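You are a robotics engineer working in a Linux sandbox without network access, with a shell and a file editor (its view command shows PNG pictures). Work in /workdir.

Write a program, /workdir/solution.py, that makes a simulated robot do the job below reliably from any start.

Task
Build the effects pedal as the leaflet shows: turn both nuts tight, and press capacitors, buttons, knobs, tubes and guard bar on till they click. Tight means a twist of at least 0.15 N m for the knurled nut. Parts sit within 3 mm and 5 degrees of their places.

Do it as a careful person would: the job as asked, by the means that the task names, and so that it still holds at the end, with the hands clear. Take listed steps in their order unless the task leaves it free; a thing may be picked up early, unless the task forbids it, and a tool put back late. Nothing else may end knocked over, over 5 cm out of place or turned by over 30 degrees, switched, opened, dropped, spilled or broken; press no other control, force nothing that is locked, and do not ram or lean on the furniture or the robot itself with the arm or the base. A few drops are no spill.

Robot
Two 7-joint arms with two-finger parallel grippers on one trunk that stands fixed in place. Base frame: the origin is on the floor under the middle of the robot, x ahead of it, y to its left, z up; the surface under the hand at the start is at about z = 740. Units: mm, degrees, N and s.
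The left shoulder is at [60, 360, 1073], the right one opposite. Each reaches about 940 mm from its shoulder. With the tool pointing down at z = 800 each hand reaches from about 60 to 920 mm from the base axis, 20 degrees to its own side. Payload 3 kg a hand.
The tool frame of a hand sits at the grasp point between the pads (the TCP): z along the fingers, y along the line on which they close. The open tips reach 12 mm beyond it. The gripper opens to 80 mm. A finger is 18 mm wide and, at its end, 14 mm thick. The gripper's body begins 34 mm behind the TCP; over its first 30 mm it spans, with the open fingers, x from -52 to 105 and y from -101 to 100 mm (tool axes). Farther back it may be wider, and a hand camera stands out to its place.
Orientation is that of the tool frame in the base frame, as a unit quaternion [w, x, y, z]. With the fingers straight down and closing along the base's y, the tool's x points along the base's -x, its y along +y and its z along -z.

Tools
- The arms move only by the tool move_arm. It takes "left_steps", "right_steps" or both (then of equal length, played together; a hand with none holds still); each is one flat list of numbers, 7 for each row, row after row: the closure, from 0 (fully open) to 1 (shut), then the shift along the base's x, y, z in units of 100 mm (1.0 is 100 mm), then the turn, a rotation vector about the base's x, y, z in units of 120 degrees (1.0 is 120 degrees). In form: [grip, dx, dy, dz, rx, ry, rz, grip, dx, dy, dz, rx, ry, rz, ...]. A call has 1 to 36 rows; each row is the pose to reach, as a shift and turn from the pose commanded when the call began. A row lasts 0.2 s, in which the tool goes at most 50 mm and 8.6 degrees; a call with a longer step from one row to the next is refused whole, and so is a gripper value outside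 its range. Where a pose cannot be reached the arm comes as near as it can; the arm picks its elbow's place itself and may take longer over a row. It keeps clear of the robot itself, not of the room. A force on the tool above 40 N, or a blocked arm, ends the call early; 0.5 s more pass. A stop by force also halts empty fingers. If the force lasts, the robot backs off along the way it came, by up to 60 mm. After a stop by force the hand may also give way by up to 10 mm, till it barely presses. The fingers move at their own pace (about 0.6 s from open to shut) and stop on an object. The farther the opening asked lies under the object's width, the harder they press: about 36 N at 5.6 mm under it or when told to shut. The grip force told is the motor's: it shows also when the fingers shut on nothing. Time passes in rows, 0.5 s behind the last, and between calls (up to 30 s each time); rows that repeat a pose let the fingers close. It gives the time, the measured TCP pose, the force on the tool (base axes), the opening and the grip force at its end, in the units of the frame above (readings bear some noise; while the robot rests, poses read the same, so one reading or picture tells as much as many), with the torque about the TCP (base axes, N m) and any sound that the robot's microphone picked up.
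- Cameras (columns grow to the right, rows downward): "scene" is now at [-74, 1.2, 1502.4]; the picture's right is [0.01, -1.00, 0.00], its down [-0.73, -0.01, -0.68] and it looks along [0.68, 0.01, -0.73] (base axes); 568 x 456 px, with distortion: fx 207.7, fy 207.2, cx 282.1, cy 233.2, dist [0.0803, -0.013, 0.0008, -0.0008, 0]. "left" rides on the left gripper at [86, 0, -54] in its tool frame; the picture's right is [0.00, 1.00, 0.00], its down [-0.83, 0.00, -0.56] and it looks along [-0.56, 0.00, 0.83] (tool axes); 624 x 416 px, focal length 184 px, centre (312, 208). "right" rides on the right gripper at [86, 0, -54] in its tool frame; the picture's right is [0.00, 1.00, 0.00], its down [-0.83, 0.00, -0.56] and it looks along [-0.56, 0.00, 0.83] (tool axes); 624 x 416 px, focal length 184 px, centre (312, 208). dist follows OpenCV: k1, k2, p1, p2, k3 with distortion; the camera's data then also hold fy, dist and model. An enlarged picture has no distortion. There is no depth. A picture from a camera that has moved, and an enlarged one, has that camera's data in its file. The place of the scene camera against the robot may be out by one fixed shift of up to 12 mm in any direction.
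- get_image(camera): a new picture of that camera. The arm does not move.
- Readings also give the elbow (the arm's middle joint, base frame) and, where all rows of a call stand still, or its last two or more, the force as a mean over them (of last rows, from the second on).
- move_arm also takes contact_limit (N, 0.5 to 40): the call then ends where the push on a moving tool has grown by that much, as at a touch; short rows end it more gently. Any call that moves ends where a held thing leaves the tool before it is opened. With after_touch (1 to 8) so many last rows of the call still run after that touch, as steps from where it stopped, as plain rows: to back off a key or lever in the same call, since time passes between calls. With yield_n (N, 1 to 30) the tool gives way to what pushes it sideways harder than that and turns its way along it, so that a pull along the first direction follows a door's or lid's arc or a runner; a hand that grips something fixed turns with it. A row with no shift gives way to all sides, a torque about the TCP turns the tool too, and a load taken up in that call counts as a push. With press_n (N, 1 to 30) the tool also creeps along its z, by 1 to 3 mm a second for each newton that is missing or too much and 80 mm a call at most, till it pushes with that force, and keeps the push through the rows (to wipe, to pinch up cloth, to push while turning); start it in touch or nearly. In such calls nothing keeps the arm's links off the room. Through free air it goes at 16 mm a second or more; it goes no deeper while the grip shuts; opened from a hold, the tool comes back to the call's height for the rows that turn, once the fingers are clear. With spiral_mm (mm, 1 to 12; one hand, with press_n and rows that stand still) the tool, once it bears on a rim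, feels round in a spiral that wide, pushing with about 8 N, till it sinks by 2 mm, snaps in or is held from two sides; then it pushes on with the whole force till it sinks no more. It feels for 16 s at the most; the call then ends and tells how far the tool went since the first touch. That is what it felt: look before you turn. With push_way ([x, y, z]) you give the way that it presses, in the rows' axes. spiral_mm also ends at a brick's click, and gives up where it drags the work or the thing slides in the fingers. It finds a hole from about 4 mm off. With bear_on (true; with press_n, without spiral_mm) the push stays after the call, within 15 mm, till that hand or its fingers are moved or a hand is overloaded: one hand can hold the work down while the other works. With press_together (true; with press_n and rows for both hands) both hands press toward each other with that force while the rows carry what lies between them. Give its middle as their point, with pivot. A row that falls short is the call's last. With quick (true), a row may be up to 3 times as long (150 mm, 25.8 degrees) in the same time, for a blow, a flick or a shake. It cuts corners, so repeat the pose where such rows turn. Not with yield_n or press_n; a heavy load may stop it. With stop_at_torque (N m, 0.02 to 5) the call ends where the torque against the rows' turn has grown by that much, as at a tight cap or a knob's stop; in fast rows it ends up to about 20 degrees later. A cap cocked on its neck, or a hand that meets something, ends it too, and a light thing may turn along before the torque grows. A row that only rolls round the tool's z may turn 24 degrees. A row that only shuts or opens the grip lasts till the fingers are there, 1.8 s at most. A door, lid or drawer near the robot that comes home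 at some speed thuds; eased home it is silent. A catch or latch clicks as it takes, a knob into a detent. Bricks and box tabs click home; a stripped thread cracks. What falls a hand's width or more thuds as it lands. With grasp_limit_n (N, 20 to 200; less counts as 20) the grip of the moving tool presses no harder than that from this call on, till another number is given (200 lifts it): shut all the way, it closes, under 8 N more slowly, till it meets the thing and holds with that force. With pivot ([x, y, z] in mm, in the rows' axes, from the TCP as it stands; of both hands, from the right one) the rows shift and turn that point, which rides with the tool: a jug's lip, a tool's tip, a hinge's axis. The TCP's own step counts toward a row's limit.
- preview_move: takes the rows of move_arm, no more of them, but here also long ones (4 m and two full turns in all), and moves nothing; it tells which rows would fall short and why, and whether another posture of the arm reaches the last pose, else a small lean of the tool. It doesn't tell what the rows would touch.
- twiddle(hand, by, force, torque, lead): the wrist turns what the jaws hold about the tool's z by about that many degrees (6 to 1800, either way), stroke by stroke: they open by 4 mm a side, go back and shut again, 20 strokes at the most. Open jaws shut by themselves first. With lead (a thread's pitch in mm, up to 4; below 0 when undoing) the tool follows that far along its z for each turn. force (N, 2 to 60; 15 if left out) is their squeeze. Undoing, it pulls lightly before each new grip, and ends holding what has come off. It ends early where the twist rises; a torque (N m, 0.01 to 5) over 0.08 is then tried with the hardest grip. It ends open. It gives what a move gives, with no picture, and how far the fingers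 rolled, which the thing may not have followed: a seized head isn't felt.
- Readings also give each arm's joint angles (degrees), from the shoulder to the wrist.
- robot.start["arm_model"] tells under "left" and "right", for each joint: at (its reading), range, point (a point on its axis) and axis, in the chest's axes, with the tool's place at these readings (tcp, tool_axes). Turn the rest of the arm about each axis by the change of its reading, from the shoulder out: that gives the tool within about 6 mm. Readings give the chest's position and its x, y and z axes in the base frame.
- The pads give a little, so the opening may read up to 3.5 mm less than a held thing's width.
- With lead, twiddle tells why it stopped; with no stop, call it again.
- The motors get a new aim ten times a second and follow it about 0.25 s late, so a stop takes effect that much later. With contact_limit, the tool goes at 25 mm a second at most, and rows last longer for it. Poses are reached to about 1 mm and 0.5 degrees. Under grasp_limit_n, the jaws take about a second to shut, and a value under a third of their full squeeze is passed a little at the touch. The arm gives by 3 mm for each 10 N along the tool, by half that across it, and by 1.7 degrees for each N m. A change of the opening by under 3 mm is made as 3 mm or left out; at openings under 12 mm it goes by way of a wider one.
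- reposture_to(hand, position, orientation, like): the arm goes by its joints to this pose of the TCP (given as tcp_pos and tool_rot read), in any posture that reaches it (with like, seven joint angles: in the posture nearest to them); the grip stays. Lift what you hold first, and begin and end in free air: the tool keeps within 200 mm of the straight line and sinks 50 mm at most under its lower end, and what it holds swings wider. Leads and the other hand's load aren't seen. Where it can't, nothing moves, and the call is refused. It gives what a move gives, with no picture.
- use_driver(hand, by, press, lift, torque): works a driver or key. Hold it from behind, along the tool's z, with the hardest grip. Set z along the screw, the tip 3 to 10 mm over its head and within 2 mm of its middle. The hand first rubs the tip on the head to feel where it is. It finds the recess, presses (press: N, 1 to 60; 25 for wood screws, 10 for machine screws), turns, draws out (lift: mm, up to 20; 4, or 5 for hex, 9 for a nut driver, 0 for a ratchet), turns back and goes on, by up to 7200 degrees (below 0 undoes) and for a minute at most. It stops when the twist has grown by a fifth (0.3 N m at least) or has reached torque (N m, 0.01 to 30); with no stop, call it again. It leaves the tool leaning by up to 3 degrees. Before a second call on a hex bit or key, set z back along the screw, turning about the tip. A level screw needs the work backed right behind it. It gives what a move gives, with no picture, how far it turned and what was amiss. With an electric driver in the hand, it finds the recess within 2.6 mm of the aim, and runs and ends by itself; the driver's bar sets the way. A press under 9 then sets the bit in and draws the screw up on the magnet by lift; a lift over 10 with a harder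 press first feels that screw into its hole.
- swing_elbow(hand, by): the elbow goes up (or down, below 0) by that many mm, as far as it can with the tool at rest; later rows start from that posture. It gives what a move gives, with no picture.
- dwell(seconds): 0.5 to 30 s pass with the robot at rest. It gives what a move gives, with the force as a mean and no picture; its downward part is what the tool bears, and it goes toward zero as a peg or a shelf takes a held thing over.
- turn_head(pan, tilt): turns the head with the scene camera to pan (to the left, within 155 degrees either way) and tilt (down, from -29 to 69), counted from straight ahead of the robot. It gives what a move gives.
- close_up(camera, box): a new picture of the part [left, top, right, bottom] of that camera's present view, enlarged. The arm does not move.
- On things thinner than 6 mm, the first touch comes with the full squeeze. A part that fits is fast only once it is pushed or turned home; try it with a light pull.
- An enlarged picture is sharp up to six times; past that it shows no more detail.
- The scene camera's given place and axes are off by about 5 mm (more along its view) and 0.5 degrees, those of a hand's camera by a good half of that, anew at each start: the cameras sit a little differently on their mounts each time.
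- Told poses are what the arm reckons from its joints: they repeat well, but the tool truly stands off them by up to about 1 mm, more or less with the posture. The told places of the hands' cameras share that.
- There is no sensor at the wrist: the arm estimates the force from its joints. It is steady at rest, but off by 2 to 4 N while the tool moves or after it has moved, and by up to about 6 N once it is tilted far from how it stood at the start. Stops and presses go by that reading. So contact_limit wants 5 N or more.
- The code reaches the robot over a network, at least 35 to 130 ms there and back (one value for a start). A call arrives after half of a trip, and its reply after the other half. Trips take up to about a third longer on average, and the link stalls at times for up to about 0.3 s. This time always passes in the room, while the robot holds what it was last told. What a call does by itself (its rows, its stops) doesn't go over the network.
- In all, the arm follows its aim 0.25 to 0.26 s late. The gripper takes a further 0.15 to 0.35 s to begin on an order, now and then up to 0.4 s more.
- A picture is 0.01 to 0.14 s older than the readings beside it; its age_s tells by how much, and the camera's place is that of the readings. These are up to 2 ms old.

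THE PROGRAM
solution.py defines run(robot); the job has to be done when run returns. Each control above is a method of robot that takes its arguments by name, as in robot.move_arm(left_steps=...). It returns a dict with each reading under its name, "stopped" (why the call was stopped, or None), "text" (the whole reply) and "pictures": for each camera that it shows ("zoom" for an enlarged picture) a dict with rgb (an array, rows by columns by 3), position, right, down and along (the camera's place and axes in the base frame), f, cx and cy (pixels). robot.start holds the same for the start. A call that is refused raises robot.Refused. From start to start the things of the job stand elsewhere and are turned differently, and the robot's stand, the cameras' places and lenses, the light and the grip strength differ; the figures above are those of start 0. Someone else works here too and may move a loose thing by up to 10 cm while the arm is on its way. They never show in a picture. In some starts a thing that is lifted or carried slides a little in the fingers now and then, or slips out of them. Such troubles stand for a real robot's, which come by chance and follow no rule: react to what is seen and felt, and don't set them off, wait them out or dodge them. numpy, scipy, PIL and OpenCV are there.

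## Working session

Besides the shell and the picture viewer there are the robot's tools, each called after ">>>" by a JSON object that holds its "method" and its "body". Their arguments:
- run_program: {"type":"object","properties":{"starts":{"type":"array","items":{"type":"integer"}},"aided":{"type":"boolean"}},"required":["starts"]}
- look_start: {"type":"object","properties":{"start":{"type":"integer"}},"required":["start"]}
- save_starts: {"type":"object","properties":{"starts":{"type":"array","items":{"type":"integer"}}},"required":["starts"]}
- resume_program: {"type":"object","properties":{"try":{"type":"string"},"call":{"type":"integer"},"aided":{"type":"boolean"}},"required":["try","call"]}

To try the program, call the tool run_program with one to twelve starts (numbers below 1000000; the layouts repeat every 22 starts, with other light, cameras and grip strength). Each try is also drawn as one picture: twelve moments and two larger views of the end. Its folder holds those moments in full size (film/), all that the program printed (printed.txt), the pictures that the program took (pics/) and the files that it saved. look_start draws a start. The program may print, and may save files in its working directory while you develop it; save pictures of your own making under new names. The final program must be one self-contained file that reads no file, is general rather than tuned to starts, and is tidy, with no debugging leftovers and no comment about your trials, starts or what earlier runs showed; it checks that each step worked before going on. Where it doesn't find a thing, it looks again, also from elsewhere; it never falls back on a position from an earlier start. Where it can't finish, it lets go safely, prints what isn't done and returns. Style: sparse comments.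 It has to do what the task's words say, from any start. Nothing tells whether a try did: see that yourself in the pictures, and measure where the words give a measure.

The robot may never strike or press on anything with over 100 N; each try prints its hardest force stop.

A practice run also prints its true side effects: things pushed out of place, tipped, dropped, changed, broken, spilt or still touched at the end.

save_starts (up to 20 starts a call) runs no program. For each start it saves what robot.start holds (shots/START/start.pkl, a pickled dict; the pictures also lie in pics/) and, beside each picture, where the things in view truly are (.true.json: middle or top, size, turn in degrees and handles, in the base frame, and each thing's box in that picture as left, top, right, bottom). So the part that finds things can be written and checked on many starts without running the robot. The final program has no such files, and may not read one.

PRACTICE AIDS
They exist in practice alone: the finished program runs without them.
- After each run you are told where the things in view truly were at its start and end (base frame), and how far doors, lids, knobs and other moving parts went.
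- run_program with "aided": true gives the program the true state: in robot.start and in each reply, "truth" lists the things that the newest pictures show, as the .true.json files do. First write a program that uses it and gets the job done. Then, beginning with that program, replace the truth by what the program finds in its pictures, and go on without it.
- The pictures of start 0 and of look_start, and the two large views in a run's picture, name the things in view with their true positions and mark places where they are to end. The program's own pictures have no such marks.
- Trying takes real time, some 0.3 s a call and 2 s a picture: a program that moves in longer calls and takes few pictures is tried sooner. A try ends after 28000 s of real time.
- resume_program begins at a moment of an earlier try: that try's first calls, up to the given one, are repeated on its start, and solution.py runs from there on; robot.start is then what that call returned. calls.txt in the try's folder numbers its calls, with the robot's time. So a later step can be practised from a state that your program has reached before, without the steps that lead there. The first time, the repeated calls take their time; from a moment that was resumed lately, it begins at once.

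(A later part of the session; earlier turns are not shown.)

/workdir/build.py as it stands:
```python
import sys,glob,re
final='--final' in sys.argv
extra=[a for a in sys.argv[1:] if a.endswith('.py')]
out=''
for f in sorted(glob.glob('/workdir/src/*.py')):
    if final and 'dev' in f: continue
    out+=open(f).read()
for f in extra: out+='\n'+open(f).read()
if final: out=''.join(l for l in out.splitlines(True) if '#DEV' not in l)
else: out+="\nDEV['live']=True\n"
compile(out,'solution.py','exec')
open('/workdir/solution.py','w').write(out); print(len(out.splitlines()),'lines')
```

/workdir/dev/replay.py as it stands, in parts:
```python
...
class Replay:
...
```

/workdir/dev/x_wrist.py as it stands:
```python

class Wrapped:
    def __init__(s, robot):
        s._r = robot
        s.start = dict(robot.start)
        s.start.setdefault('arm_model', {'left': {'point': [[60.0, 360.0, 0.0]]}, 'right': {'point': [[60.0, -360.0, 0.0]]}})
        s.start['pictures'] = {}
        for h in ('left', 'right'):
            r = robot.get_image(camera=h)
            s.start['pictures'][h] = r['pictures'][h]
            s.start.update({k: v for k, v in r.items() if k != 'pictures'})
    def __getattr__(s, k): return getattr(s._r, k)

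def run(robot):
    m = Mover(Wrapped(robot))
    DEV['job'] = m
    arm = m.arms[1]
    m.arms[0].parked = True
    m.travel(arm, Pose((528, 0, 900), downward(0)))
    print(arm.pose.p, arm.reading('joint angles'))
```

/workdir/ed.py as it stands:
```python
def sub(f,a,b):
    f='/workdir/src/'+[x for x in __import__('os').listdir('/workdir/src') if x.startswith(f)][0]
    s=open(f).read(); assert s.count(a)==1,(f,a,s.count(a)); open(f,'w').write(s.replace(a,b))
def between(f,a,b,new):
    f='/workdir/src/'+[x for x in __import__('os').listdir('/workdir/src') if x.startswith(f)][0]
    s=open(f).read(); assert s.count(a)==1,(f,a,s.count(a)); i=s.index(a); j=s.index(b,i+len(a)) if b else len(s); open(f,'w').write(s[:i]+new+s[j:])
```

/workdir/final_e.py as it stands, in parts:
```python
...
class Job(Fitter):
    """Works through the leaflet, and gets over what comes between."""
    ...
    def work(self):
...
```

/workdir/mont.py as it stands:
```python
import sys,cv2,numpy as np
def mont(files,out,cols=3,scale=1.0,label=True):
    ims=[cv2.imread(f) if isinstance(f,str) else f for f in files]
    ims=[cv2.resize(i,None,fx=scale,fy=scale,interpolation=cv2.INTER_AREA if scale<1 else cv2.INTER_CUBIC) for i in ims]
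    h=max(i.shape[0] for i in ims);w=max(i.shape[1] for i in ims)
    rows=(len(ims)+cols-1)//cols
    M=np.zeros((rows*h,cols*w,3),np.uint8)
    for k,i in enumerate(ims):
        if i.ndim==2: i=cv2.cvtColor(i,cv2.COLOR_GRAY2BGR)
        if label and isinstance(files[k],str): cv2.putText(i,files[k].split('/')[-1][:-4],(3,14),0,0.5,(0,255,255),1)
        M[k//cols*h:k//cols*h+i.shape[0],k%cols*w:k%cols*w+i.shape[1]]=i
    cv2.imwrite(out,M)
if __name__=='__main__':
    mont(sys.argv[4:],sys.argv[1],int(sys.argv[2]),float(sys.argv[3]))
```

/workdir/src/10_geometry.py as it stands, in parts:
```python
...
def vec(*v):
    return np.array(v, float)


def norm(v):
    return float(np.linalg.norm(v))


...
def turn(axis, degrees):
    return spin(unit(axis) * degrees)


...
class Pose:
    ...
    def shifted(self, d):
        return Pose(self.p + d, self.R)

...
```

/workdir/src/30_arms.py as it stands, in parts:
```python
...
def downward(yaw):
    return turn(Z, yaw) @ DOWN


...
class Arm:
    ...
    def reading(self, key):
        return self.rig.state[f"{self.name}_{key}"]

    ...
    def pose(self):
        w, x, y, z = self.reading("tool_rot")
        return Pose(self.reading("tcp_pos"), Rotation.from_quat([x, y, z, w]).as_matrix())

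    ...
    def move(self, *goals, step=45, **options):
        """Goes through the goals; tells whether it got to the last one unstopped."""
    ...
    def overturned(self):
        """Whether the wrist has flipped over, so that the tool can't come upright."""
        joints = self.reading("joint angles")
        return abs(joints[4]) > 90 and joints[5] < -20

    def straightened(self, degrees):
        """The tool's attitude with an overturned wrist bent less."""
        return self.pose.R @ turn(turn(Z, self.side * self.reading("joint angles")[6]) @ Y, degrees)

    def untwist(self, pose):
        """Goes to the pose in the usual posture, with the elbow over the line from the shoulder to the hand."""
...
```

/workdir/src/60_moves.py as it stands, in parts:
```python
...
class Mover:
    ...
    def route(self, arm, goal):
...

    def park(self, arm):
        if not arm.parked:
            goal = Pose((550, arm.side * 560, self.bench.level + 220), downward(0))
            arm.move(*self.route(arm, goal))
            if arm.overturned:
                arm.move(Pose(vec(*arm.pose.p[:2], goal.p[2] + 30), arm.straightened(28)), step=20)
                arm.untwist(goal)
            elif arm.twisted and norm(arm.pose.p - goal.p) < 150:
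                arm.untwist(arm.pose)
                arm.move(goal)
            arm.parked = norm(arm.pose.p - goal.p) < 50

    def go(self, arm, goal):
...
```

```bash
cd /workdir; cat > /tmp/e.py <<'EOF'
from ed import *
sub('30','''        joints = self.reading("joint angles")
        return abs(joints[4]) > 90 and joints[5] < -20

    def straightened(self, degrees):
        """The tool's attitude with an overturned wrist bent less."""
        return self.pose.R @ turn(turn(Z, self.side * self.reading("joint angles")[6]) @ Y, degrees)
''','''        roll, bend, _ = self.reading("joint angles")[4:]
        return abs(roll) > (90 if bend < -20 else 158)

    @property
    def straightened(self):
        """The tool's attitude with most of the wrist's bend taken out."""
        _, bend, twist = self.reading("joint angles")[4:]
        return self.pose.R @ turn(turn(Z, self.side * twist) @ Y, -0.85 * np.clip(bend, -40, 40))
''')
sub('60','''    def park(self, arm):
        if not arm.parked:
            goal = Pose((550, arm.side * 560, self.bench.level + 220), downward(0))
            arm.move(*self.route(arm, goal))
            if arm.overturned:
                arm.move(Pose(vec(*arm.pose.p[:2], goal.p[2] + 30), arm.straightened(28)), step=20)
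                arm.untwist(goal)
            elif arm.twisted and norm(arm.pose.p - goal.p) < 150:
                arm.untwist(arm.pose)
                arm.move(goal)
            arm.parked = norm(arm.pose.p - goal.p) < 50
''','''    def swing_over(self, arm, goal):
        """Takes an arm whose joints are at their ends up into free air, and from there to a high goal by its joints."""
        high = Pose((*arm.pose.p[:2], goal.p[2] + 30), arm.straightened if arm.overturned else arm.pose.R)
        arm.move(high, high.shifted(min(0, goal.p[0] - high.p[0]) * X), step=20)
        if arm.pose.p[2] > goal.p[2] - 60:
            arm.untwist(goal)

    def park(self, arm):
        if not arm.parked:
            goal = Pose((550, arm.side * 560, self.bench.level + 220), downward(0))
            arm.move(*self.route(arm, goal))
            if arm.overturned or arm.twisted and norm(arm.pose.p - goal.p) > 150:
                self.swing_over(arm, goal)
            elif arm.twisted:
                arm.untwist(arm.pose)
                arm.move(goal)
            arm.parked = norm(arm.pose.p - goal.p) < 50
''')
EOF
PYTHONPATH=/workdir python /tmp/e.py
python build.py dev/x_wrist.py; grep -n "class Pose" -A14 src/10_geometry.py
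```

```text
2676 lines
69:class Pose:
70-    def __init__(self, p=(0, 0, 0), R=None):
71-        self.p = np.array(p, float)
72-        self.R = np.eye(3) if R is None else np.array(R, float)
73-
74-    def __matmul__(self, other):
75-        if isinstance(other, Pose):
76-            return Pose(self.p + self.R @ other.p, self.R @ other.R)
77-        return np.asarray(other, float) @ self.R.T + self.p
78-
79-    @property
80-    def inv(self):
81-        return Pose(-self.R.T @ self.p, self.R.T)
82-
83-    @property
```

>>> {"method": "resume_program", "body": {"try": "039_start154", "call": 665}}

```text
start 154: the program ran to its end; ended at 1234 s after 7 calls; force stops 0; side effects: none; picture: runs/042_start154/film.png
truly, at the start (base frame, mm): circuit board middle [557.0, 211.0, 777.0], turned 63.0 degrees; transformer middle [524.0, -37.0, 761.0], turned 139.0 degrees; pedal cover middle [690.0, 185.0, 772.0], turned -90.0 degrees; blue capacitor middle [772.0, -10.0, 756.0], turned 145.0 degrees; blue capacitor middle [723.0, 53.0, 756.0], turned 123.0 degrees; knurled nut middle [533.0, -301.0, 754.0], turned 96.0 degrees; knurled nut middle [477.0, -332.0, 754.0], turned -31.0 degrees; foot button middle [755.0, -173.0, 756.0], turned 64.0 degrees; foot button middle [672.0, -335.0, 756.0], turned 96.0 degrees; cream knob middle [481.0, -246.0, 757.0], turned -93.0 degrees; yellow knob middle [792.0, -274.0, 757.0], turned -60.0 degrees; teal knob middle [829.0, -319.0, 749.0], turned -103.0 degrees; amplifier tube middle [483.0, -104.0, 759.0], turned -49.0 degrees; amplifier tube middle [705.0, -274.0, 759.0], turned 110.0 degrees; guard bar middle [740.0, -290.0, 783.0], turned -90.0 degrees; pedal base middle [655.0, -60.0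, 783.0], turned -90.0 degrees
truly, at the end (base frame, mm): circuit board middle [684.0, -57.0, 787.0], turned -90.0 degrees; pedal cover middle [657.0, -57.0, 778.0], turned -90.0 degrees; knurled nut middle [622.0, -5.0, 802.0], turned 109.0 degrees; knurled nut middle [621.0, -109.0, 802.0], turned -10.0 degrees; foot button middle [622.0, -5.0, 816.0], turned 34.0 degrees; foot button middle [621.0, -109.0, 816.0], turned 127.0 degrees; cream knob middle [665.0, -13.0, 807.0], turned -108.0 degrees; yellow knob middle [665.0, -57.0, 807.0], turned 0.0 degrees; teal knob middle [664.0, -101.0, 807.0], turned 143.0 degrees; amplifier tube middle [697.0, -81.0, 811.0], turned -43.0 degrees; amplifier tube middle [527.0, 37.0, 759.0], turned 136.0 degrees; guard bar middle [741.0, -290.0, 783.0], turned -90.0 degrees; pedal base middle [657.0, -57.0, 783.0], turned -90.0 degrees; pedal kit board middle [636.0, -60.0, 749.0], turned -90.0 degrees; leaflet middle [943.0, -115.0, 873.0], turned -91.0 degrees; teal t-shirt middle [929.0, 432.0, 783.0], its own corners (two of the hem, then the upper outer ends) [[1021.0, 442.0, 743.0], [918.0, 417.0, 743.0], [1012.0, 544.0, 755.0], [997.0, 373.0, 741.0]], the middle of its top edge [819.0, 464.0, 745.0], 12% lying open
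[527.9   1.1 899.6] [7.5, 23.7, 31.1, 117.8, -17.9, 43.1, 49.6]
```

```bash
cd /workdir; cut -c1-260 runs/042_start154/log.txt
```

```text
  .1 move r [527.7, 30.5, 864.4] F [-0.2, 1.0, 1.5] w 79.4 j [28, 41, 17, 88, 162, -33, -191]  right hand out of reach, approached as far as the arm can: row 2 (row 2: joint 5, 6 at its end (1 is at the shoulder); short by 5.0 mm and 6.0 degrees)
  .2 move r [531.5, -107.5, 887.5] F [-0.2, 0.7, 1.5] w 79.4 j [7, 31, 25, 104, 164, -32, -189]  right hand out of reach, approached as far as the arm can: row 4 (row 4: joint 5, 6 at its end (1 is at the shoulder); short by 11.0 mm and 2.0 degrees)
  .3 move r [531.0, -107.1, 998.3] F [-1.3, 0.3, 0.1] w 79.4 j [-44, 14, 75, 124, 164, -9, -190] 
  .4 repo r [550.0, -560.2, 969.5] F [-0.5, 1.3, -0.1] w 79.4 j [-39, 4, 16, 129, -2, 46, -20] 
  .5 move r [527.9, 1.1, 899.6] F [-0.8, 1.5, 0.9] w 79.4 j [7, 23, 31, 117, -17, 43, 49] 
```

```bash
cd /workdir; python build.py --final; python -c "import solution"; awk 'length>130{print FILENAME": "FNR": "length}' solution.py; cp solution.py final_f.py; rm -rf src_bak_043; cp -r src src_bak_043
```

```text
2579 lines
```

>>> {"method": "run_program", "body": {"starts": [154,155,156,157,158,159,160,161,162,163,164,165], "aided": false}}

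```text
start 154: the program ran to its end; ended at 1410 s after 790 calls; force stops 1, the hardest at 40 N; side effects: none; picture: runs/043_start154/film.png
truly, at the start (base frame, mm): circuit board middle [557.0, 211.0, 777.0], turned 63.0 degrees; transformer middle [524.0, -37.0, 761.0], turned 139.0 degrees; pedal cover middle [690.0, 185.0, 772.0], turned -90.0 degrees; blue capacitor middle [772.0, -10.0, 756.0], turned 145.0 degrees; blue capacitor middle [723.0, 53.0, 756.0], turned 123.0 degrees; knurled nut middle [533.0, -301.0, 754.0], turned 96.0 degrees; knurled nut middle [477.0, -332.0, 754.0], turned -31.0 degrees; foot button middle [755.0, -173.0, 756.0], turned 64.0 degrees; foot button middle [672.0, -335.0, 756.0], turned 96.0 degrees; cream knob middle [481.0, -246.0, 757.0], turned -93.0 degrees; yellow knob middle [792.0, -274.0, 757.0], turned -60.0 degrees; teal knob middle [829.0, -319.0, 749.0], turned -103.0 degrees; amplifier tube middle [483.0, -104.0, 759.0], turned -49.0 degrees; amplifier tube middle [705.0, -274.0, 759.0], turned 110.0 degrees; guard bar middle [740.0, -290.0, 783.0], turned -90.0 degrees; pedal base middle [655.0, -60.0, 783.0], turned -90.0 degrees
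truly, at the end (base frame, mm): circuit board middle [684.0, -58.0, 787.0], turned -92.0 degrees; transformer middle [623.0, -56.0, 772.0], turned 88.0 degrees; pedal cover middle [657.0, -57.0, 778.0], turned -91.0 degrees; blue capacitor middle [699.0, -6.0, 779.0], turned 43.0 degrees; blue capacitor middle [696.0, -112.0, 779.0], turned 130.0 degrees; knurled nut middle [622.0, -4.0, 802.0], turned 101.0 degrees; knurled nut middle [620.0, -108.0, 802.0], turned -10.0 degrees; foot button middle [622.0, -4.0, 816.0], turned 32.0 degrees; foot button middle [620.0, -108.0, 816.0], turned 125.0 degrees; cream knob middle [666.0, -14.0, 807.0], turned -109.0 degrees; yellow knob middle [665.0, -58.0, 807.0], turned -7.0 degrees; teal knob middle [663.0, -102.0, 807.0], turned 148.0 degrees; amplifier tube middle [697.0, -83.0, 811.0], turned -45.0 degrees; amplifier tube middle [698.0, -35.0, 811.0], turned -165.0 degrees; guard bar middle [697.0, -58.0, 827.0], turned -91.0 degrees; blue plug middle [921.0, -547.0, 746.0], turned 90.0 degrees
Setback: the nut is not where it was seen.
Setback: the fingers met something beside the teal knob.
Setback: the teal knob slipped out of the right hand.
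The pedal is built.

start 155: the program ran to its end; ended at 1356 s after 763 calls; force stops 0; side effects: none; picture: runs/043_start155/film.png
truly, at the start (base frame, mm): circuit board middle [500.0, 285.0, 778.0], turned -90.0 degrees; transformer middle [507.0, 155.0, 761.0], turned 94.0 degrees; pedal cover middle [632.0, 333.0, 772.0], turned -7.0 degrees; blue capacitor middle [417.0, -181.0, 756.0], turned 68.0 degrees; blue capacitor middle [441.0, 296.0, 756.0], turned 77.0 degrees; knurled nut middle [477.0, -161.0, 754.0], turned 165.0 degrees; knurled nut middle [484.0, -70.0, 754.0], turned -158.0 degrees; foot button middle [398.0, -57.0, 751.0], turned -92.0 degrees; foot button middle [717.0, -59.0, 756.0], turned -133.0 degrees; cream knob middle [707.0, 85.0, 757.0], turned 130.0 degrees; yellow knob middle [627.0, -204.0, 757.0], turned -153.0 degrees; teal knob middle [627.0, -62.0, 757.0], turned -177.0 degrees; amplifier tube middle [511.0, 81.0, 759.0], turned -154.0 degrees; amplifier tube middle [741.0, -114.0, 759.0], turned 153.0 degrees; guard bar middle [690.0, -190.0, 783.0], turned -90.0 degrees; pedal base middle [605.0, 40.0, 783.0], turned -90.0 degrees
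truly, at the end (base frame, mm): circuit board middle [635.0, 40.0, 787.0], turned -90.0 degrees; transformer middle [575.0, 40.0, 772.0], turned 90.0 degrees; pedal cover middle [609.0, 40.0, 778.0], turned -90.0 degrees; blue capacitor middle [648.0, -13.0, 779.0], turned -88.0 degrees; blue capacitor middle [649.0, 93.0, 779.0], turned 73.0 degrees; knurled nut middle [572.0, -12.0, 802.0], turned 150.0 degrees; knurled nut middle [572.0, 92.0, 802.0], turned -161.0 degrees; foot button middle [572.0, 92.0, 816.0], turned -89.0 degrees; foot button middle [572.0, -12.0, 816.0], turned -141.0 degrees; cream knob middle [616.0, 84.0, 807.0], turned 85.0 degrees; yellow knob middle [616.0, 40.0, 807.0], turned -76.0 degrees; teal knob middle [615.0, -4.0, 807.0], turned -161.0 degrees; amplifier tube middle [649.0, 16.0, 811.0], turned 175.0 degrees; amplifier tube middle [649.0, 64.0, 811.0], turned -164.0 degrees; guard bar middle [649.0, 40.0, 827.0], turned -90.0 degrees; teal t-shirt middle [879.0, 532.0, 783.0], its own corners (two of the hem, then the upper outer ends) [[971.0, 542.0, 743.0], [868.0, 517.0, 743.0], [962.0, 644.0, 755.0], [947.0, 473.0, 741.0]], the middle of its top edge [769.0, 564.0, 745.0], 12% lying open
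The pedal is built.

start 156: the program ran to its end; ended at 1215 s after 687 calls; force stops 0; side effects: none; picture: runs/043_start156/film.png
truly, at the start (base frame, mm): circuit board middle [470.0, 158.0, 777.0], turned 146.0 degrees; transformer middle [602.0, 65.0, 761.0], turned -80.0 degrees; pedal cover middle [640.0, 185.0, 772.0], turned -90.0 degrees; blue capacitor middle [643.0, -300.0, 756.0], turned -68.0 degrees; blue capacitor middle [730.0, 76.0, 756.0], turned 22.0 degrees; knurled nut middle [569.0, -246.0, 754.0], turned -115.0 degrees; knurled nut middle [575.0, -301.0, 754.0], turned 31.0 degrees; foot button middle [444.0, -123.0, 756.0], turned -98.0 degrees; foot button middle [404.0, -173.0, 752.0], turned -9.0 degrees; cream knob middle [735.0, -142.0, 757.0], turned 66.0 degrees; yellow knob middle [436.0, -256.0, 757.0], turned 78.0 degrees; teal knob middle [659.0, -178.0, 757.0], turned 74.0 degrees; amplifier tube middle [456.0, -29.0, 759.0], turned -164.0 degrees; amplifier tube middle [705.0, -62.0, 759.0], turned 135.0 degrees; guard bar middle [690.0, -290.0, 783.0], turned -90.0 degrees; pedal base middle [605.0, -60.0, 783.0], turned -90.0 degrees
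truly, at the end (base frame, mm): circuit board middle [633.0, -58.0, 787.0], turned -90.0 degrees; transformer middle [573.0, -59.0, 772.0], turned -90.0 degrees; pedal cover middle [606.0, -59.0, 778.0], turned -90.0 degrees; blue capacitor middle [647.0, -5.0, 779.0], turned -109.0 degrees; blue capacitor middle [647.0, -111.0, 779.0], turned -49.0 degrees; knurled nut middle [570.0, -111.0, 802.0], turned -115.0 degrees; knurled nut middle [571.0, -7.0, 802.0], turned 43.0 degrees; foot button middle [570.0, -111.0, 816.0], turned -98.0 degrees; foot button middle [571.0, -7.0, 816.0], turned -98.0 degrees; cream knob middle [614.0, -14.0, 807.0], turned 120.0 degrees; yellow knob middle [614.0, -58.0, 807.0], turned 95.0 degrees; teal knob middle [614.0, -102.0, 807.0], turned -30.0 degrees; amplifier tube middle [647.0, -82.0, 811.0], turned -43.0 degrees; amplifier tube middle [647.0, -34.0, 811.0], turned 57.0 degrees; guard bar middle [646.0, -59.0, 827.0], turned -90.0 degrees; blue plug middle [871.0, -548.0, 746.0], turned 90.0 degrees
The pedal is built.

start 157: the program ran to its end; ended at 1550 s after 923 calls; force stops 0; side effects: none; picture: runs/043_start157/film.png
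truly, at the start (base frame, mm): circuit board middle [483.0, 278.0, 774.0], turned 28.0 degrees; transformer middle [527.0, -116.0, 761.0], turned -136.0 degrees; pedal cover middle [654.0, 310.0, 772.0], turned -80.0 degrees; blue capacitor middle [429.0, -64.0, 756.0], turned 17.0 degrees; blue capacitor middle [513.0, 5.0, 756.0], turned -18.0 degrees; knurled nut middle [472.0, -3.0, 754.0], turned 162.0 degrees; knurled nut middle [694.0, 11.0, 754.0], turned -173.0 degrees; foot button middle [453.0, -164.0, 756.0], turned -82.0 degrees; foot button middle [595.0, -123.0, 756.0], turned -28.0 degrees; cream knob middle [394.0, -182.0, 749.0], turned -93.0 degrees; yellow knob middle [424.0, -107.0, 757.0], turned -168.0 degrees; teal knob middle [730.0, -236.0, 757.0], turned -109.0 degrees; amplifier tube middle [405.0, -310.0, 750.0], turned -163.0 degrees; amplifier tube middle [741.0, -72.0, 759.0], turned 37.0 degrees; guard bar middle [690.0, -190.0, 783.0], turned -90.0 degrees; pedal base middle [605.0, 40.0, 783.0], turned -90.0 degrees
truly, at the end (base frame, mm): circuit board middle [635.0, 41.0, 787.0], turned -90.0 degrees; transformer middle [574.0, 41.0, 772.0], turned -89.0 degrees; pedal cover middle [608.0, 41.0, 778.0], turned -90.0 degrees; blue capacitor middle [649.0, -12.0, 779.0], turned 109.0 degrees; blue capacitor middle [649.0, 94.0, 779.0], turned -109.0 degrees; knurled nut middle [572.0, -10.0, 802.0], turned 164.0 degrees; knurled nut middle [572.0, 94.0, 802.0], turned -91.0 degrees; foot button middle [572.0, 94.0, 816.0], turned -66.0 degrees; foot button middle [572.0, -10.0, 816.0], turned 2.0 degrees; cream knob middle [616.0, 85.0, 807.0], turned -88.0 degrees; yellow knob middle [616.0, 41.0, 807.0], turned -167.0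 degrees; teal knob middle [616.0, -3.0, 807.0], turned -77.0 degrees; amplifier tube middle [649.0, 65.0, 811.0], turned -163.0 degrees; amplifier tube middle [649.0, 17.0, 811.0], turned 137.0 degrees; guard bar middle [648.0, 41.0, 827.0], turned 90.0 degrees; teal t-shirt middle [879.0, 532.0, 783.0], its own corners (two of the hem, then the upper outer ends) [[971.0, 542.0, 743.0], [868.0, 517.0, 743.0], [962.0, 644.0, 755.0], [947.0, 473.0, 741.0]], the middle of its top edge [769.0, 564.0, 745.0], 12% lying open
Setback: the guard bar slipped out of the right hand.
The pedal is built.

start 158: the program ran to its end; ended at 1234 s after 679 calls; force stops 0; side effects: none; picture: runs/043_start158/film.png
truly, at the start (base frame, mm): circuit board middle [466.0, 191.0, 775.0], turned 130.0 degrees; transformer middle [681.0, -186.0, 761.0], turned 62.0 degrees; pedal cover middle [643.0, 223.0, 772.0], turned 26.0 degrees; blue capacitor middle [422.0, -326.0, 756.0], turned -51.0 degrees; blue capacitor middle [435.0, -182.0, 756.0], turned -94.0 degrees; knurled nut middle [731.0, -70.0, 754.0], turned -23.0 degrees; knurled nut middle [605.0, -236.0, 754.0], turned -30.0 degrees; foot button middle [511.0, -248.0, 756.0], turned -157.0 degrees; foot button middle [630.0, -313.0, 756.0], turned 33.0 degrees; cream knob middle [430.0, -265.0, 757.0], turned -33.0 degrees; yellow knob middle [520.0, -45.0, 757.0], turned 82.0 degrees; teal knob middle [528.0, -173.0, 757.0], turned 83.0 degrees; amplifier tube middle [422.0, -130.0, 759.0], turned 82.0 degrees; amplifier tube middle [486.0, -134.0, 759.0], turned 19.0 degrees; guard bar middle [690.0, -290.0, 783.0], turned -90.0 degrees; pedal base middle [605.0, -60.0, 783.0], turned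 -90.0 degrees
truly, at the end (base frame, mm): circuit board middle [633.0, -60.0, 787.0], turned -91.0 degrees; transformer middle [573.0, -59.0, 772.0], turned 89.0 degrees; pedal cover middle [607.0, -60.0, 778.0], turned -91.0 degrees; blue capacitor middle [646.0, -113.0, 779.0], turned -49.0 degrees; blue capacitor middle [648.0, -7.0, 779.0], turned -111.0 degrees; knurled nut middle [569.0, -110.0, 802.0], turned 14.0 degrees; knurled nut middle [571.0, -7.0, 802.0], turned -12.0 degrees; foot button middle [569.0, -110.0, 816.0], turned -140.0 degrees; foot button middle [571.0, -7.0, 816.0], turned 86.0 degrees; cream knob middle [615.0, -16.0, 807.0], turned -50.0 degrees; yellow knob middle [614.0, -60.0, 807.0], turned 155.0 degrees; teal knob middle [613.0, -104.0, 807.0], turned 93.0 degrees; amplifier tube middle [647.0, -36.0, 811.0], turned -164.0 degrees; amplifier tube middle [646.0, -84.0, 811.0], turned -46.0 degrees; guard bar middle [647.0, -60.0, 827.0], turned -91.0 degrees; blue plug middle [871.0, -547.0, 746.0], turned 90.0 degrees
The pedal is built.

start 159: the program ran to its end; ended at 1307 s after 748 calls; force stops 0; side effects: none; picture: runs/043_start159/film.png
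truly, at the start (base frame, mm): circuit board middle [600.0, 235.0, 778.0], turned -90.0 degrees; transformer middle [767.0, -130.0, 761.0], turned -2.0 degrees; pedal cover middle [740.0, 235.0, 772.0], turned -90.0 degrees; blue capacitor middle [550.0, 26.0, 756.0], turned -59.0 degrees; blue capacitor middle [579.0, 135.0, 756.0], turned -45.0 degrees; knurled nut middle [686.0, 123.0, 754.0], turned -165.0 degrees; knurled nut middle [592.0, -75.0, 754.0], turned -61.0 degrees; foot button middle [835.0, -65.0, 756.0], turned -71.0 degrees; foot button middle [525.0, -80.0, 756.0], turned -178.0 degrees; cream knob middle [625.0, -202.0, 757.0], turned 141.0 degrees; yellow knob middle [755.0, -262.0, 757.0], turned -70.0 degrees; teal knob middle [816.0, 52.0, 757.0], turned -85.0 degrees; amplifier tube middle [581.0, -121.0, 759.0], turned -93.0 degrees; amplifier tube middle [683.0, -174.0, 759.0], turned -43.0 degrees; guard bar middle [790.0, -240.0, 783.0], turned -90.0 degrees; pedal base middle [705.0, -10.0, 783.0], turned -90.0 degrees
truly, at the end (base frame, mm): circuit board middle [734.0, -9.0, 787.0], turned -90.0 degrees; transformer middle [674.0, -9.0, 772.0], turned 90.0 degrees; pedal cover middle [708.0, -9.0, 778.0], turned -90.0 degrees; blue capacitor middle [747.0, -62.0, 779.0], turned 108.0 degrees; blue capacitor middle [748.0, 44.0, 779.0], turned 92.0 degrees; knurled nut middle [671.0, 44.0, 802.0], turned 154.0 degrees; knurled nut middle [671.0, -60.0, 802.0], turned -57.0 degrees; foot button middle [671.0, 44.0, 816.0], turned -60.0 degrees; foot button middle [671.0, -60.0, 816.0], turned -178.0 degrees; cream knob middle [715.0, 35.0, 807.0], turned 155.0 degrees; yellow knob middle [715.0, -9.0, 807.0], turned -176.0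 degrees; teal knob middle [714.0, -53.0, 807.0], turned -103.0 degrees; amplifier tube middle [748.0, 15.0, 811.0], turned -163.0 degrees; amplifier tube middle [748.0, -33.0, 811.0], turned -44.0 degrees; guard bar middle [748.0, -9.0, 827.0], turned -90.0 degrees
Setback: the capacitor is not where it was seen.
The pedal is built.

start 160: the program ran to its end; ended at 1312 s after 725 calls; force stops 0; side effects: none; picture: runs/043_start160/film.png
truly, at the start (base frame, mm): circuit board middle [563.0, 265.0, 777.0], turned -75.0 degrees; transformer middle [468.0, 242.0, 761.0], turned -53.0 degrees; pedal cover middle [743.0, 211.0, 772.0], turned -90.0 degrees; blue capacitor middle [456.0, 140.0, 747.0], turned -180.0 degrees; blue capacitor middle [627.0, 117.0, 756.0], turned 21.0 degrees; knurled nut middle [623.0, 153.0, 754.0], turned 77.0 degrees; knurled nut middle [672.0, -120.0, 754.0], turned 92.0 degrees; foot button middle [754.0, 43.0, 756.0], turned -65.0 degrees; foot button middle [788.0, -201.0, 756.0], turned 151.0 degrees; cream knob middle [504.0, -29.0, 757.0], turned -89.0 degrees; yellow knob middle [443.0, -76.0, 749.0], turned -94.0 degrees; teal knob middle [538.0, 38.0, 757.0], turned -127.0 degrees; amplifier tube middle [483.0, -131.0, 759.0], turned -91.0 degrees; amplifier tube middle [786.0, -132.0, 759.0], turned 122.0 degrees; guard bar middle [740.0, -240.0, 783.0], turned -90.0 degrees; pedal base middle [655.0, -10.0, 783.0], turned -90.0 degrees
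truly, at the end (base frame, mm): circuit board middle [683.0, -10.0, 787.0], turned -91.0 degrees; transformer middle [623.0, -7.0, 772.0], turned -91.0 degrees; pedal cover middle [657.0, -9.0, 778.0], turned -91.0 degrees; blue capacitor middle [698.0, 43.0, 779.0], turned 70.0 degrees; blue capacitor middle [696.0, -63.0, 779.0], turned -47.0 degrees; knurled nut middle [620.0, -60.0, 802.0], turned 31.0 degrees; knurled nut middle [622.0, 44.0, 802.0], turned 34.0 degrees; foot button middle [622.0, 44.0, 816.0], turned 9.0 degrees; foot button middle [620.0, -60.0, 816.0], turned -162.0 degrees; cream knob middle [665.0, 35.0, 807.0], turned -76.0 degrees; yellow knob middle [664.0, -9.0, 807.0], turned 119.0 degrees; teal knob middle [663.0, -53.0, 807.0], turned -147.0 degrees; amplifier tube middle [698.0, 14.0, 811.0], turned -165.0 degrees; amplifier tube middle [696.0, -34.0, 811.0], turned 135.0 degrees; guard bar middle [697.0, -10.0, 827.0], turned -91.0 degrees; teal t-shirt middle [929.0, 482.0, 783.0], its own corners (two of the hem, then the upper outer ends) [[1021.0, 492.0, 743.0], [918.0, 467.0, 743.0], [1012.0, 594.0, 755.0], [997.0, 423.0, 741.0]], the middle of its top edge [819.0, 514.0, 745.0], 12% lying open
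The pedal is built.

start 161: the program ran to its end; ended at 1500 s after 869 calls; force stops 1, the hardest at 40 N; side effects: none; picture: runs/043_start161/film.png
truly, at the start (base frame, mm): circuit board middle [550.0, 235.0, 778.0], turned -90.0 degrees; transformer middle [593.0, -156.0, 761.0], turned 175.0 degrees; pedal cover middle [701.0, 272.0, 772.0], turned 138.0 degrees; blue capacitor middle [762.0, -76.0, 756.0], turned 156.0 degrees; blue capacitor middle [566.0, 75.0, 756.0], turned 6.0 degrees; knurled nut middle [475.0, -62.0, 754.0], turned 114.0 degrees; knurled nut middle [596.0, -203.0, 754.0], turned 37.0 degrees; foot button middle [488.0, 130.0, 756.0], turned -64.0 degrees; foot button middle [507.0, -142.0, 756.0], turned 54.0 degrees; cream knob middle [442.0, -185.0, 749.0], turned 79.0 degrees; yellow knob middle [445.0, -348.0, 749.0], turned -73.0 degrees; teal knob middle [518.0, -10.0, 757.0], turned 45.0 degrees; amplifier tube middle [668.0, -254.0, 759.0], turned -110.0 degrees; amplifier tube middle [799.0, -277.0, 759.0], turned -1.0 degrees; guard bar middle [740.0, -240.0, 783.0], turned -90.0 degrees; pedal base middle [655.0, -10.0, 783.0], turned -90.0 degrees
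truly, at the end (base frame, mm): circuit board middle [682.0, -12.0, 787.0], turned -89.0 degrees; transformer middle [622.0, -12.0, 772.0], turned 91.0 degrees; pedal cover middle [656.0, -12.0, 778.0], turned -90.0 degrees; blue capacitor middle [696.0, 41.0, 779.0], turned -127.0 degrees; blue capacitor middle [697.0, -65.0, 779.0], turned -49.0 degrees; knurled nut middle [621.0, -64.0, 802.0], turned 98.0 degrees; knurled nut middle [619.0, 40.0, 802.0], turned 20.0 degrees; foot button middle [619.0, 40.0, 816.0], turned -63.0 degrees; foot button middle [621.0, -64.0, 816.0], turned 60.0 degrees; cream knob middle [663.0, 32.0, 807.0], turned -172.0 degrees; yellow knob middle [663.0, -12.0, 807.0], turned 42.0 degrees; teal knob middle [664.0, -56.0, 807.0], turned 29.0 degrees; amplifier tube middle [696.0, 12.0, 811.0], turned -162.0 degrees; amplifier tube middle [697.0, -36.0, 811.0], turned -42.0 degrees; guard bar middle [696.0, -11.0, 827.0], turned -89.0 degrees; teal t-shirt middle [929.0, 482.0, 783.0], its own corners (two of the hem, then the upper outer ends) [[1021.0, 492.0, 743.0], [918.0, 467.0, 743.0], [1012.0, 594.0, 755.0], [997.0, 423.0, 741.0]], the middle of its top edge [819.0, 514.0, 745.0], 12% lying open
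Setback: the transformer slipped out of the right hand.
Setback: the cover slipped out of the left hand.
The pedal is built.

start 162: the program ran to its end; ended at 1291 s after 733 calls; force stops 0; side effects: none; picture: runs/043_start162/film.png
truly, at the start (base frame, mm): circuit board middle [461.0, 322.0, 775.0], turned 150.0 degrees; transformer middle [539.0, 162.0, 761.0], turned 90.0 degrees; pedal cover middle [640.0, 285.0, 772.0], turned -90.0 degrees; blue capacitor middle [404.0, -278.0, 750.0], turned 175.0 degrees; blue capacitor middle [518.0, 102.0, 756.0], turned 105.0 degrees; knurled nut middle [431.0, -192.0, 754.0], turned 155.0 degrees; knurled nut middle [500.0, -78.0, 754.0], turned -112.0 degrees; foot button middle [482.0, -210.0, 756.0], turned 123.0 degrees; foot button middle [728.0, -75.0, 756.0], turned -35.0 degrees; cream knob middle [745.0, -233.0, 757.0], turned 112.0 degrees; yellow knob middle [607.0, -149.0, 757.0], turned -173.0 degrees; teal knob middle [431.0, 65.0, 757.0], turned 102.0 degrees; amplifier tube middle [638.0, -108.0, 759.0], turned 60.0 degrees; amplifier tube middle [489.0, 59.0, 759.0], turned -124.0 degrees; guard bar middle [690.0, -190.0, 783.0], turned -90.0 degrees; pedal base middle [605.0, 40.0, 783.0], turned -90.0 degrees
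truly, at the end (base frame, mm): circuit board middle [632.0, 41.0, 787.0], turned -91.0 degrees; transformer middle [572.0, 42.0, 772.0], turned 89.0 degrees; pedal cover middle [607.0, 41.0, 778.0], turned -91.0 degrees; blue capacitor middle [645.0, -12.0, 779.0], turned 108.0 degrees; knurled nut middle [569.0, -10.0, 802.0], turned 139.0 degrees; knurled nut middle [571.0, 94.0, 802.0], turned -135.0 degrees; foot button middle [571.0, 94.0, 816.0], turned 151.0 degrees; foot button middle [569.0, -10.0, 816.0], turned -52.0 degrees; cream knob middle [614.0, 85.0, 807.0], turned -172.0 degrees; yellow knob middle [613.0, 41.0, 807.0], turned -129.0 degrees; teal knob middle [613.0, -3.0, 807.0], turned 143.0 degrees; amplifier tube middle [646.0, 17.0, 811.0], turned -45.0 degrees; amplifier tube middle [647.0, 65.0, 811.0], turned -165.0 degrees; guard bar middle [647.0, 40.0, 827.0], turned 89.0 degrees; teal t-shirt middle [879.0, 532.0, 783.0], its own corners (two of the hem, then the upper outer ends) [[971.0, 542.0, 743.0], [868.0, 517.0, 743.0], [962.0, 644.0, 755.0], [947.0, 473.0, 741.0]], the middle of its top edge [769.0, 564.0, 745.0], 12% lying open; purple plug middle [871.0, -517.0, 746.0], turned 90.0 degrees
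Setback: the guard bar slipped out of the right hand.
The pedal is built.

start 163: the program ran to its end; ended at 1259 s after 705 calls; force stops 0; side effects: none; picture: runs/043_start163/film.png
truly, at the start (base frame, mm): circuit board middle [293.0, 268.0, 770.0], turned 76.0 degrees; transformer middle [421.0, 137.0, 761.0], turned -68.0 degrees; pedal cover middle [496.0, 283.0, 772.0], turned -138.0 degrees; blue capacitor middle [563.0, 70.0, 756.0], turned -12.0 degrees; blue capacitor middle [275.0, 28.0, 756.0], turned 0.0 degrees; knurled nut middle [277.0, -90.0, 754.0], turned 145.0 degrees; knurled nut middle [390.0, -239.0, 754.0], turned -49.0 degrees; foot button middle [283.0, -179.0, 756.0], turned -66.0 degrees; foot button middle [338.0, -91.0, 756.0], turned -107.0 degrees; cream knob middle [584.0, -12.0, 757.0], turned 124.0 degrees; yellow knob middle [269.0, -22.0, 757.0], turned 43.0 degrees; teal knob middle [506.0, -137.0, 757.0], turned -159.0 degrees; amplifier tube middle [549.0, -77.0, 759.0], turned 86.0 degrees; amplifier tube middle [278.0, -296.0, 759.0], turned 84.0 degrees; guard bar middle [540.0, -240.0, 783.0], turned -90.0 degrees; pedal base middle [455.0, -10.0, 783.0], turned -90.0 degrees
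truly, at the end (base frame, mm): circuit board middle [483.0, -11.0, 787.0], turned -91.0 degrees; transformer middle [423.0, -9.0, 772.0], turned -91.0 degrees; pedal cover middle [457.0, -10.0, 778.0], turned -91.0 degrees; blue capacitor middle [496.0, -64.0, 779.0], turned 107.0 degrees; knurled nut middle [420.0, -61.0, 802.0], turned 129.0 degrees; knurled nut middle [422.0, 43.0, 802.0], turned -40.0 degrees; foot button middle [422.0, 43.0, 816.0], turned -8.0 degrees; foot button middle [420.0, -61.0, 816.0], turned -78.0 degrees; cream knob middle [465.0, 33.0, 807.0], turned 139.0 degrees; yellow knob middle [464.0, -11.0, 807.0], turned 56.0 degrees; teal knob middle [464.0, -55.0, 807.0], turned -100.0 degrees; amplifier tube middle [498.0, 13.0, 811.0], turned -164.0 degrees; amplifier tube middle [497.0, -35.0, 811.0], turned -47.0 degrees; guard bar middle [497.0, -11.0, 827.0], turned -91.0 degrees; teal t-shirt middle [729.0, 482.0, 783.0], its own corners (two of the hem, then the upper outer ends) [[821.0, 492.0, 743.0], [718.0, 467.0, 743.0], [812.0, 594.0, 755.0], [797.0, 423.0, 741.0]], the middle of its top edge [619.0, 514.0, 745.0], 12% lying open; purple plug middle [721.0, -567.0, 746.0], turned 90.0 degrees
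Setback: the transformer slipped out of the left hand.
The pedal is built.

start 164: the program ran to its end; ended at 2299 s after 1988 calls; force stops 1, the hardest at 40 N; side effects: none; picture: runs/043_start164/film.png
truly, at the start (base frame, mm): circuit board middle [606.0, 185.0, 770.0], turned -63.0 degrees; transformer middle [756.0, 224.0, 761.0], turned -105.0 degrees; pedal cover middle [822.0, 339.0, 772.0], turned -176.0 degrees; blue capacitor middle [658.0, 90.0, 756.0], turned -4.0 degrees; blue capacitor middle [892.0, -90.0, 756.0], turned -31.0 degrees; knurled nut middle [729.0, -54.0, 754.0], turned 161.0 degrees; knurled nut middle [567.0, 51.0, 754.0], turned 19.0 degrees; foot button middle [627.0, -41.0, 756.0], turned 35.0 degrees; foot button middle [622.0, 72.0, 756.0], turned -178.0 degrees; cream knob middle [863.0, 155.0, 757.0], turned 161.0 degrees; yellow knob middle [809.0, -102.0, 757.0], turned 172.0 degrees; teal knob middle [546.0, -109.0, 749.0], turned -75.0 degrees; amplifier tube middle [580.0, -22.0, 759.0], turned 110.0 degrees; amplifier tube middle [659.0, -150.0, 759.0], turned -170.0 degrees; guard bar middle [840.0, -140.0, 783.0], turned -90.0 degrees; pedal base middle [755.0, 90.0, 783.0], turned -90.0 degrees
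truly, at the end (base frame, mm): circuit board middle [656.0, 222.0, 770.0], turned -180.0 degrees; transformer middle [756.0, 224.0, 761.0], turned -105.0 degrees; pedal cover middle [822.0, 339.0, 772.0], turned -176.0 degrees; blue capacitor middle [658.0, 90.0, 756.0], turned -4.0 degrees; blue capacitor middle [892.0, -91.0, 756.0], turned -31.0 degrees; knurled nut middle [729.0, -54.0, 754.0], turned 161.0 degrees; knurled nut middle [567.0, 51.0, 754.0], turned 19.0 degrees; foot button middle [627.0, -41.0, 756.0], turned 35.0 degrees; foot button middle [622.0, 72.0, 756.0], turned -178.0 degrees; cream knob middle [863.0, 155.0, 757.0], turned 161.0 degrees; yellow knob middle [809.0, -102.0, 757.0], turned 172.0 degrees; teal knob middle [546.0, -109.0, 749.0], turned -75.0 degrees; amplifier tube middle [580.0, -22.0, 759.0], turned 110.0 degrees; amplifier tube middle [659.0, -150.0, 759.0], turned -170.0 degrees; guard bar middle [840.0, -140.0, 783.0], turned -90.0 degrees
Setback: the circuit board does not go into its place.
Setback: the circuit board does not go into its place.
Setback: the circuit board does not go into its place.
Setback: the circuit board does not go into its place.
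Setback: the circuit board does not go into its place.
Setback: the circuit board does not go into its place.
Setback: the pedal is not where it was.
Setback: the circuit board does not go into its place.
Setback: the pedal is not where it was.
Setback: the circuit board does not go into its place.
Setback: the circuit board does not go into its place.
Setback: the circuit board does not go into its place.
Setback: the circuit board does not go into its place.
Stopped: the circuit board could not be fitted.
Not done: circuit board, transformer, capacitor, capacitor, cover, nut, nut, button, button, cream knob, yellow knob, teal knob, tube, tube, guard bar

start 165: the program ran to its end; ended at 490 s after 286 calls; force stops 0; side effects: none; picture: runs/043_start165/film.png
truly, at the start (base frame, mm): circuit board middle [593.0, 115.0, 777.0], turned 98.0 degrees; transformer middle [501.0, -65.0, 758.0], turned 110.0 degrees; pedal cover middle [742.0, 209.0, 772.0], turned 22.0 degrees; blue capacitor middle [581.0, -152.0, 756.0], turned 104.0 degrees; blue capacitor middle [503.0, -318.0, 747.0], turned -178.0 degrees; knurled nut middle [576.0, -289.0, 754.0], turned 35.0 degrees; knurled nut middle [530.0, -270.0, 754.0], turned 18.0 degrees; foot button middle [803.0, 85.0, 756.0], turned 13.0 degrees; foot button middle [543.0, -166.0, 756.0], turned -67.0 degrees; cream knob middle [811.0, -197.0, 757.0], turned -118.0 degrees; yellow knob middle [753.0, -317.0, 757.0], turned -133.0 degrees; teal knob middle [609.0, -7.0, 757.0], turned -118.0 degrees; amplifier tube middle [744.0, -206.0, 759.0], turned 25.0 degrees; amplifier tube middle [602.0, -61.0, 759.0], turned -66.0 degrees; guard bar middle [790.0, -290.0, 783.0], turned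 -90.0 degrees; pedal base middle [705.0, -60.0, 783.0], turned -90.0 degrees
truly, at the end (base frame, mm): circuit board middle [628.0, 81.0, 775.0], turned 69.0 degrees; transformer middle [501.0, -65.0, 758.0], turned 110.0 degrees; pedal cover middle [742.0, 209.0, 772.0], turned 22.0 degrees; blue capacitor middle [581.0, -152.0, 756.0], turned 104.0 degrees; blue capacitor middle [503.0, -318.0, 747.0], turned -178.0 degrees; knurled nut middle [576.0, -289.0, 754.0], turned 35.0 degrees; knurled nut middle [530.0, -270.0, 754.0], turned 18.0 degrees; foot button middle [803.0, 85.0, 756.0], turned 13.0 degrees; foot button middle [543.0, -166.0, 756.0], turned -67.0 degrees; cream knob middle [811.0, -197.0, 757.0], turned -118.0 degrees; yellow knob middle [753.0, -317.0, 757.0], turned -133.0 degrees; teal knob middle [609.0, -7.0, 757.0], turned -118.0 degrees; amplifier tube middle [744.0, -206.0, 759.0], turned 25.0 degrees; amplifier tube middle [602.0, -61.0, 759.0], turned -66.0 degrees; guard bar middle [790.0, -290.0, 783.0], turned -90.0 degrees
Setback: the circuit board slipped out of the right hand.
Setback: the circuit board is not where it was seen.
Setback: no circuit board is to be found.
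Setback: no circuit board is to be found.
Stopped: no circuit board is to be found.
Not done: circuit board, transformer, capacitor, capacitor, cover, nut, nut, button, button, cream knob, yellow knob, teal knob, tube, tube, guard bar
```

```bash
cd /workdir; grep close_up runs/043_start164/calls.txt | awk '{printf "%s ", $1}' | cut -c1-400; echo; grep close_up runs/043_start165/calls.txt | awk '{printf "%s ", $1}' | cut -c1-500; echo; cat /tmp/bycall.py; cat > dev/r15.py <<'EOF'
from replay import *
import sys
run=sys.argv[1]; n=int(run.split('start')[1]); last=int(sys.argv[2])
r=Replay(run,n%22); job=Job(r)
_cu=r.close_up
def cu(camera,box):
    if r.calls[r.k]>last: raise SystemExit
    return _cu(camera,box)
r.close_up=cu
lib.dump_bench=lambda j:0
job.work()
EOF
cd dev; OMP_NUM_THREADS=1 timeout 200 python r15.py 043_start164 140 2>&1 | cut -c1-250 | head -50
```

```text
3 4 7 8 11 13 15 16 19 20 21 22 23 26 27 28 29 30 33 35 45 46 48 49 117 118 120 121 189 197 199 209 210 212 213 281 282 284 285 353 361 363 373 374 376 377 445 446 448 449 517 525 527 537 538 540 541 609 610 612 613 681 689 691 701 702 704 705 773 774 776 777 845 853 855 865 866 868 869 937 938 940 941 1009 1017 1019 1029 1030 1032 1033 1035 1043 1045 1046 1047 1048 1051 1052 1053 1054 1057 1059 1

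3 4 7 8 11 12 15 16 17 18 19 22 23 24 25 26 28 30 41 44 45 46 47 50 51 52 53 56 57 58 59 62 63 64 65 67 70 73 75 79 80 81 82 85 86 87 88 91 92 93 94 97 98 99 100 102 104 107 108 109 110 113 114 115 116 119 120 121 122 125 126 127 128 130 133 136 138 142 143 144 145 148 149 150 151 154 155 156 157 160 161 162 163 165 168 169 170 171 174 175 176 177 180 181 182 183 186 187 188 189 191 194 197 199 203 204 205 206 209 210 211 212 215 216 217 218 221 222 223 224 226 229 230 231 232 235 236 237 238 24

import sys,glob
sys.path.insert(0,'/workdir')
from mont import mont
import cv2
run=sys.argv[1]; cols=int(sys.argv[2]); sc=float(sys.argv[3])
fs=sorted(glob.glob(f'/workdir/runs/{run}/pics/*_zoom.png')); calls=[int(l.split()[0]) for l in open(f'/workdir/runs/{run}/calls.txt') if 'close_up' in l]
ims=[]
for c in sys.argv[4:]:
    im=cv2.imread(fs[calls.index(int(c))]); k=400/max(im.shape[:2]); im=cv2.resize(im,None,fx=k,fy=k,interpolation=cv2.INTER_AREA); cv2.putText(im,c,(3,18),0,0.7,(0,255,255),2); ims.append(im)
mont(ims,'/tmp/m.png',cols,sc)
find [(np.float64(0.94), array([757.,  92., 747.])), (np.float64(0.27), array([568., 168., 749.])), (np.float64(0.27), array([540., -13., 749.])), (np.float64(0.32), array([689., 196., 749.])), (np.float64(0.81), array([755.,  87., 748.])), (np.float
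pads left 0.97 [ 5.1 -4.7 -2.9 -0.1  0.1  0. ]
level left 0.98 [753.1  92.6 749. ] [0.5 0.4 0. ]
pads right 0.99 [ 6.7  3.2 -5.6 -0.  -0.   0. ]
  (diverged at call 13 [732.43 117.2  914.61] [766.74  40.88 914.65] )
Setback: the base is not where it seemed to be.
TROUBLE the base is not where it seemed to be
  (diverged at call 15 [705.27  78.65 889.13] [ 480.  200. 1079.] )
  (diverged at call 16 [706.62  78.34 890.19] [ 480. -200. 1079.] )
find [(np.float64(0.82), array([753.,  91., 745.])), (np.float64(0.09), array([865.,  -9., 749.])), (np.float64(0.14), array([733., 197., 749.])), (np.float64(0.9), array([758.,  90., 746.])), (np.float64(0.09), array([818.,   5., 749.])), (np.float6
tight route -73.76 -39.9
  (diverged at call 19 [ 691.21  263.4  1053.25] [765.01  15.83 916.3 ] )
pads left 0.0 [-8. -8. -8.  0.  0.  0.]
  (diverged at call 20 [ 691.13  263.49 1053.27] [757.93  74.26 892.28] )
pads left 0.0 [-8. -8. -8.  0.  0.  0.]
  (diverged at call 21 [ 691.13  263.58 1053.27] [788.55 139.91 892.28] )
pads left 0.51 [-8.5 -8.  -8.4  0.   0.  -0. ]
Setback: the base is not where it seemed to be.
TROUBLE the base is not where it seemed to be
  (diverged at call 23 [ 691.14  263.58 1053.29] [ 480.  200. 1079.] )
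  (diverged at call 26 [ 694.02  -78.27 1050.42] [ 480. -200. 1079.] )
find [(np.float64(0.9), array([748.,  94., 757.])), (np.float64(0.23), array([811., 177., 749.])), (np.float64(0.28), array([693., 201., 749.])), (np.float64(0.15), array([ 662., -191.,  749.])), (np.float64(0.18), array([707., 115., 758.])), (np.flo
  (diverged at call 27 [ 692.91  -77.5  1049.59] [748.56  28.45 903.24] )
pads left 0.0 [-8. -8. -8.  0.  0.  0.]
  (diverged at call 28 [ 692.91  -77.5  1049.59] [771.14  57.88 903.24] )
pads left 0.67 [-6.9 -8.  -6.9  0.  -0.  -0. ]
  (diverged at call 29 [ 692.91  -77.49 1049.59] [771.14 107.88 903.24] )
pads left 0.0 [-8. -8. -8.  0.  0.  0.]
level left 0.95 [755.4  91.1 744.2] [-0.1 -0.5  0. ]
  (diverged at call 33 [591.42 209.59 863.28] [755.18  44.1  927.26] )
pads right 0.99 [-1.5 -0.5  1.8 -0.   0.1  0.1]
  (diverged at call 35 [617.92 192.24 814.71] [591.42 209.59 863.28] )
level right 0.97 [754.6  90.3 749.2] [-0.1  0.1  0. ]
  (diverged at call 45 [825.25  93.9  864.09] [ 690.02  260.7  1056.73] )
  (diverged at call 48 [793.14  91.61 804.44] [825.15  93.91 864.09] )
  (diverged at call 117 [656.77 205.63 809.08] [793.24  91.72 804.46] )
  (diverged at call 118 [641.46 249.83 873.87] [ 690.02  -79.3  1056.73] )
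  (diverged at call 120 [656.32 204.93 812.46] [641.46 249.83 873.87] )
  (diverged at call 121 [788.68  88.63 934.  ] [656.32 204.93 812.46] )
```

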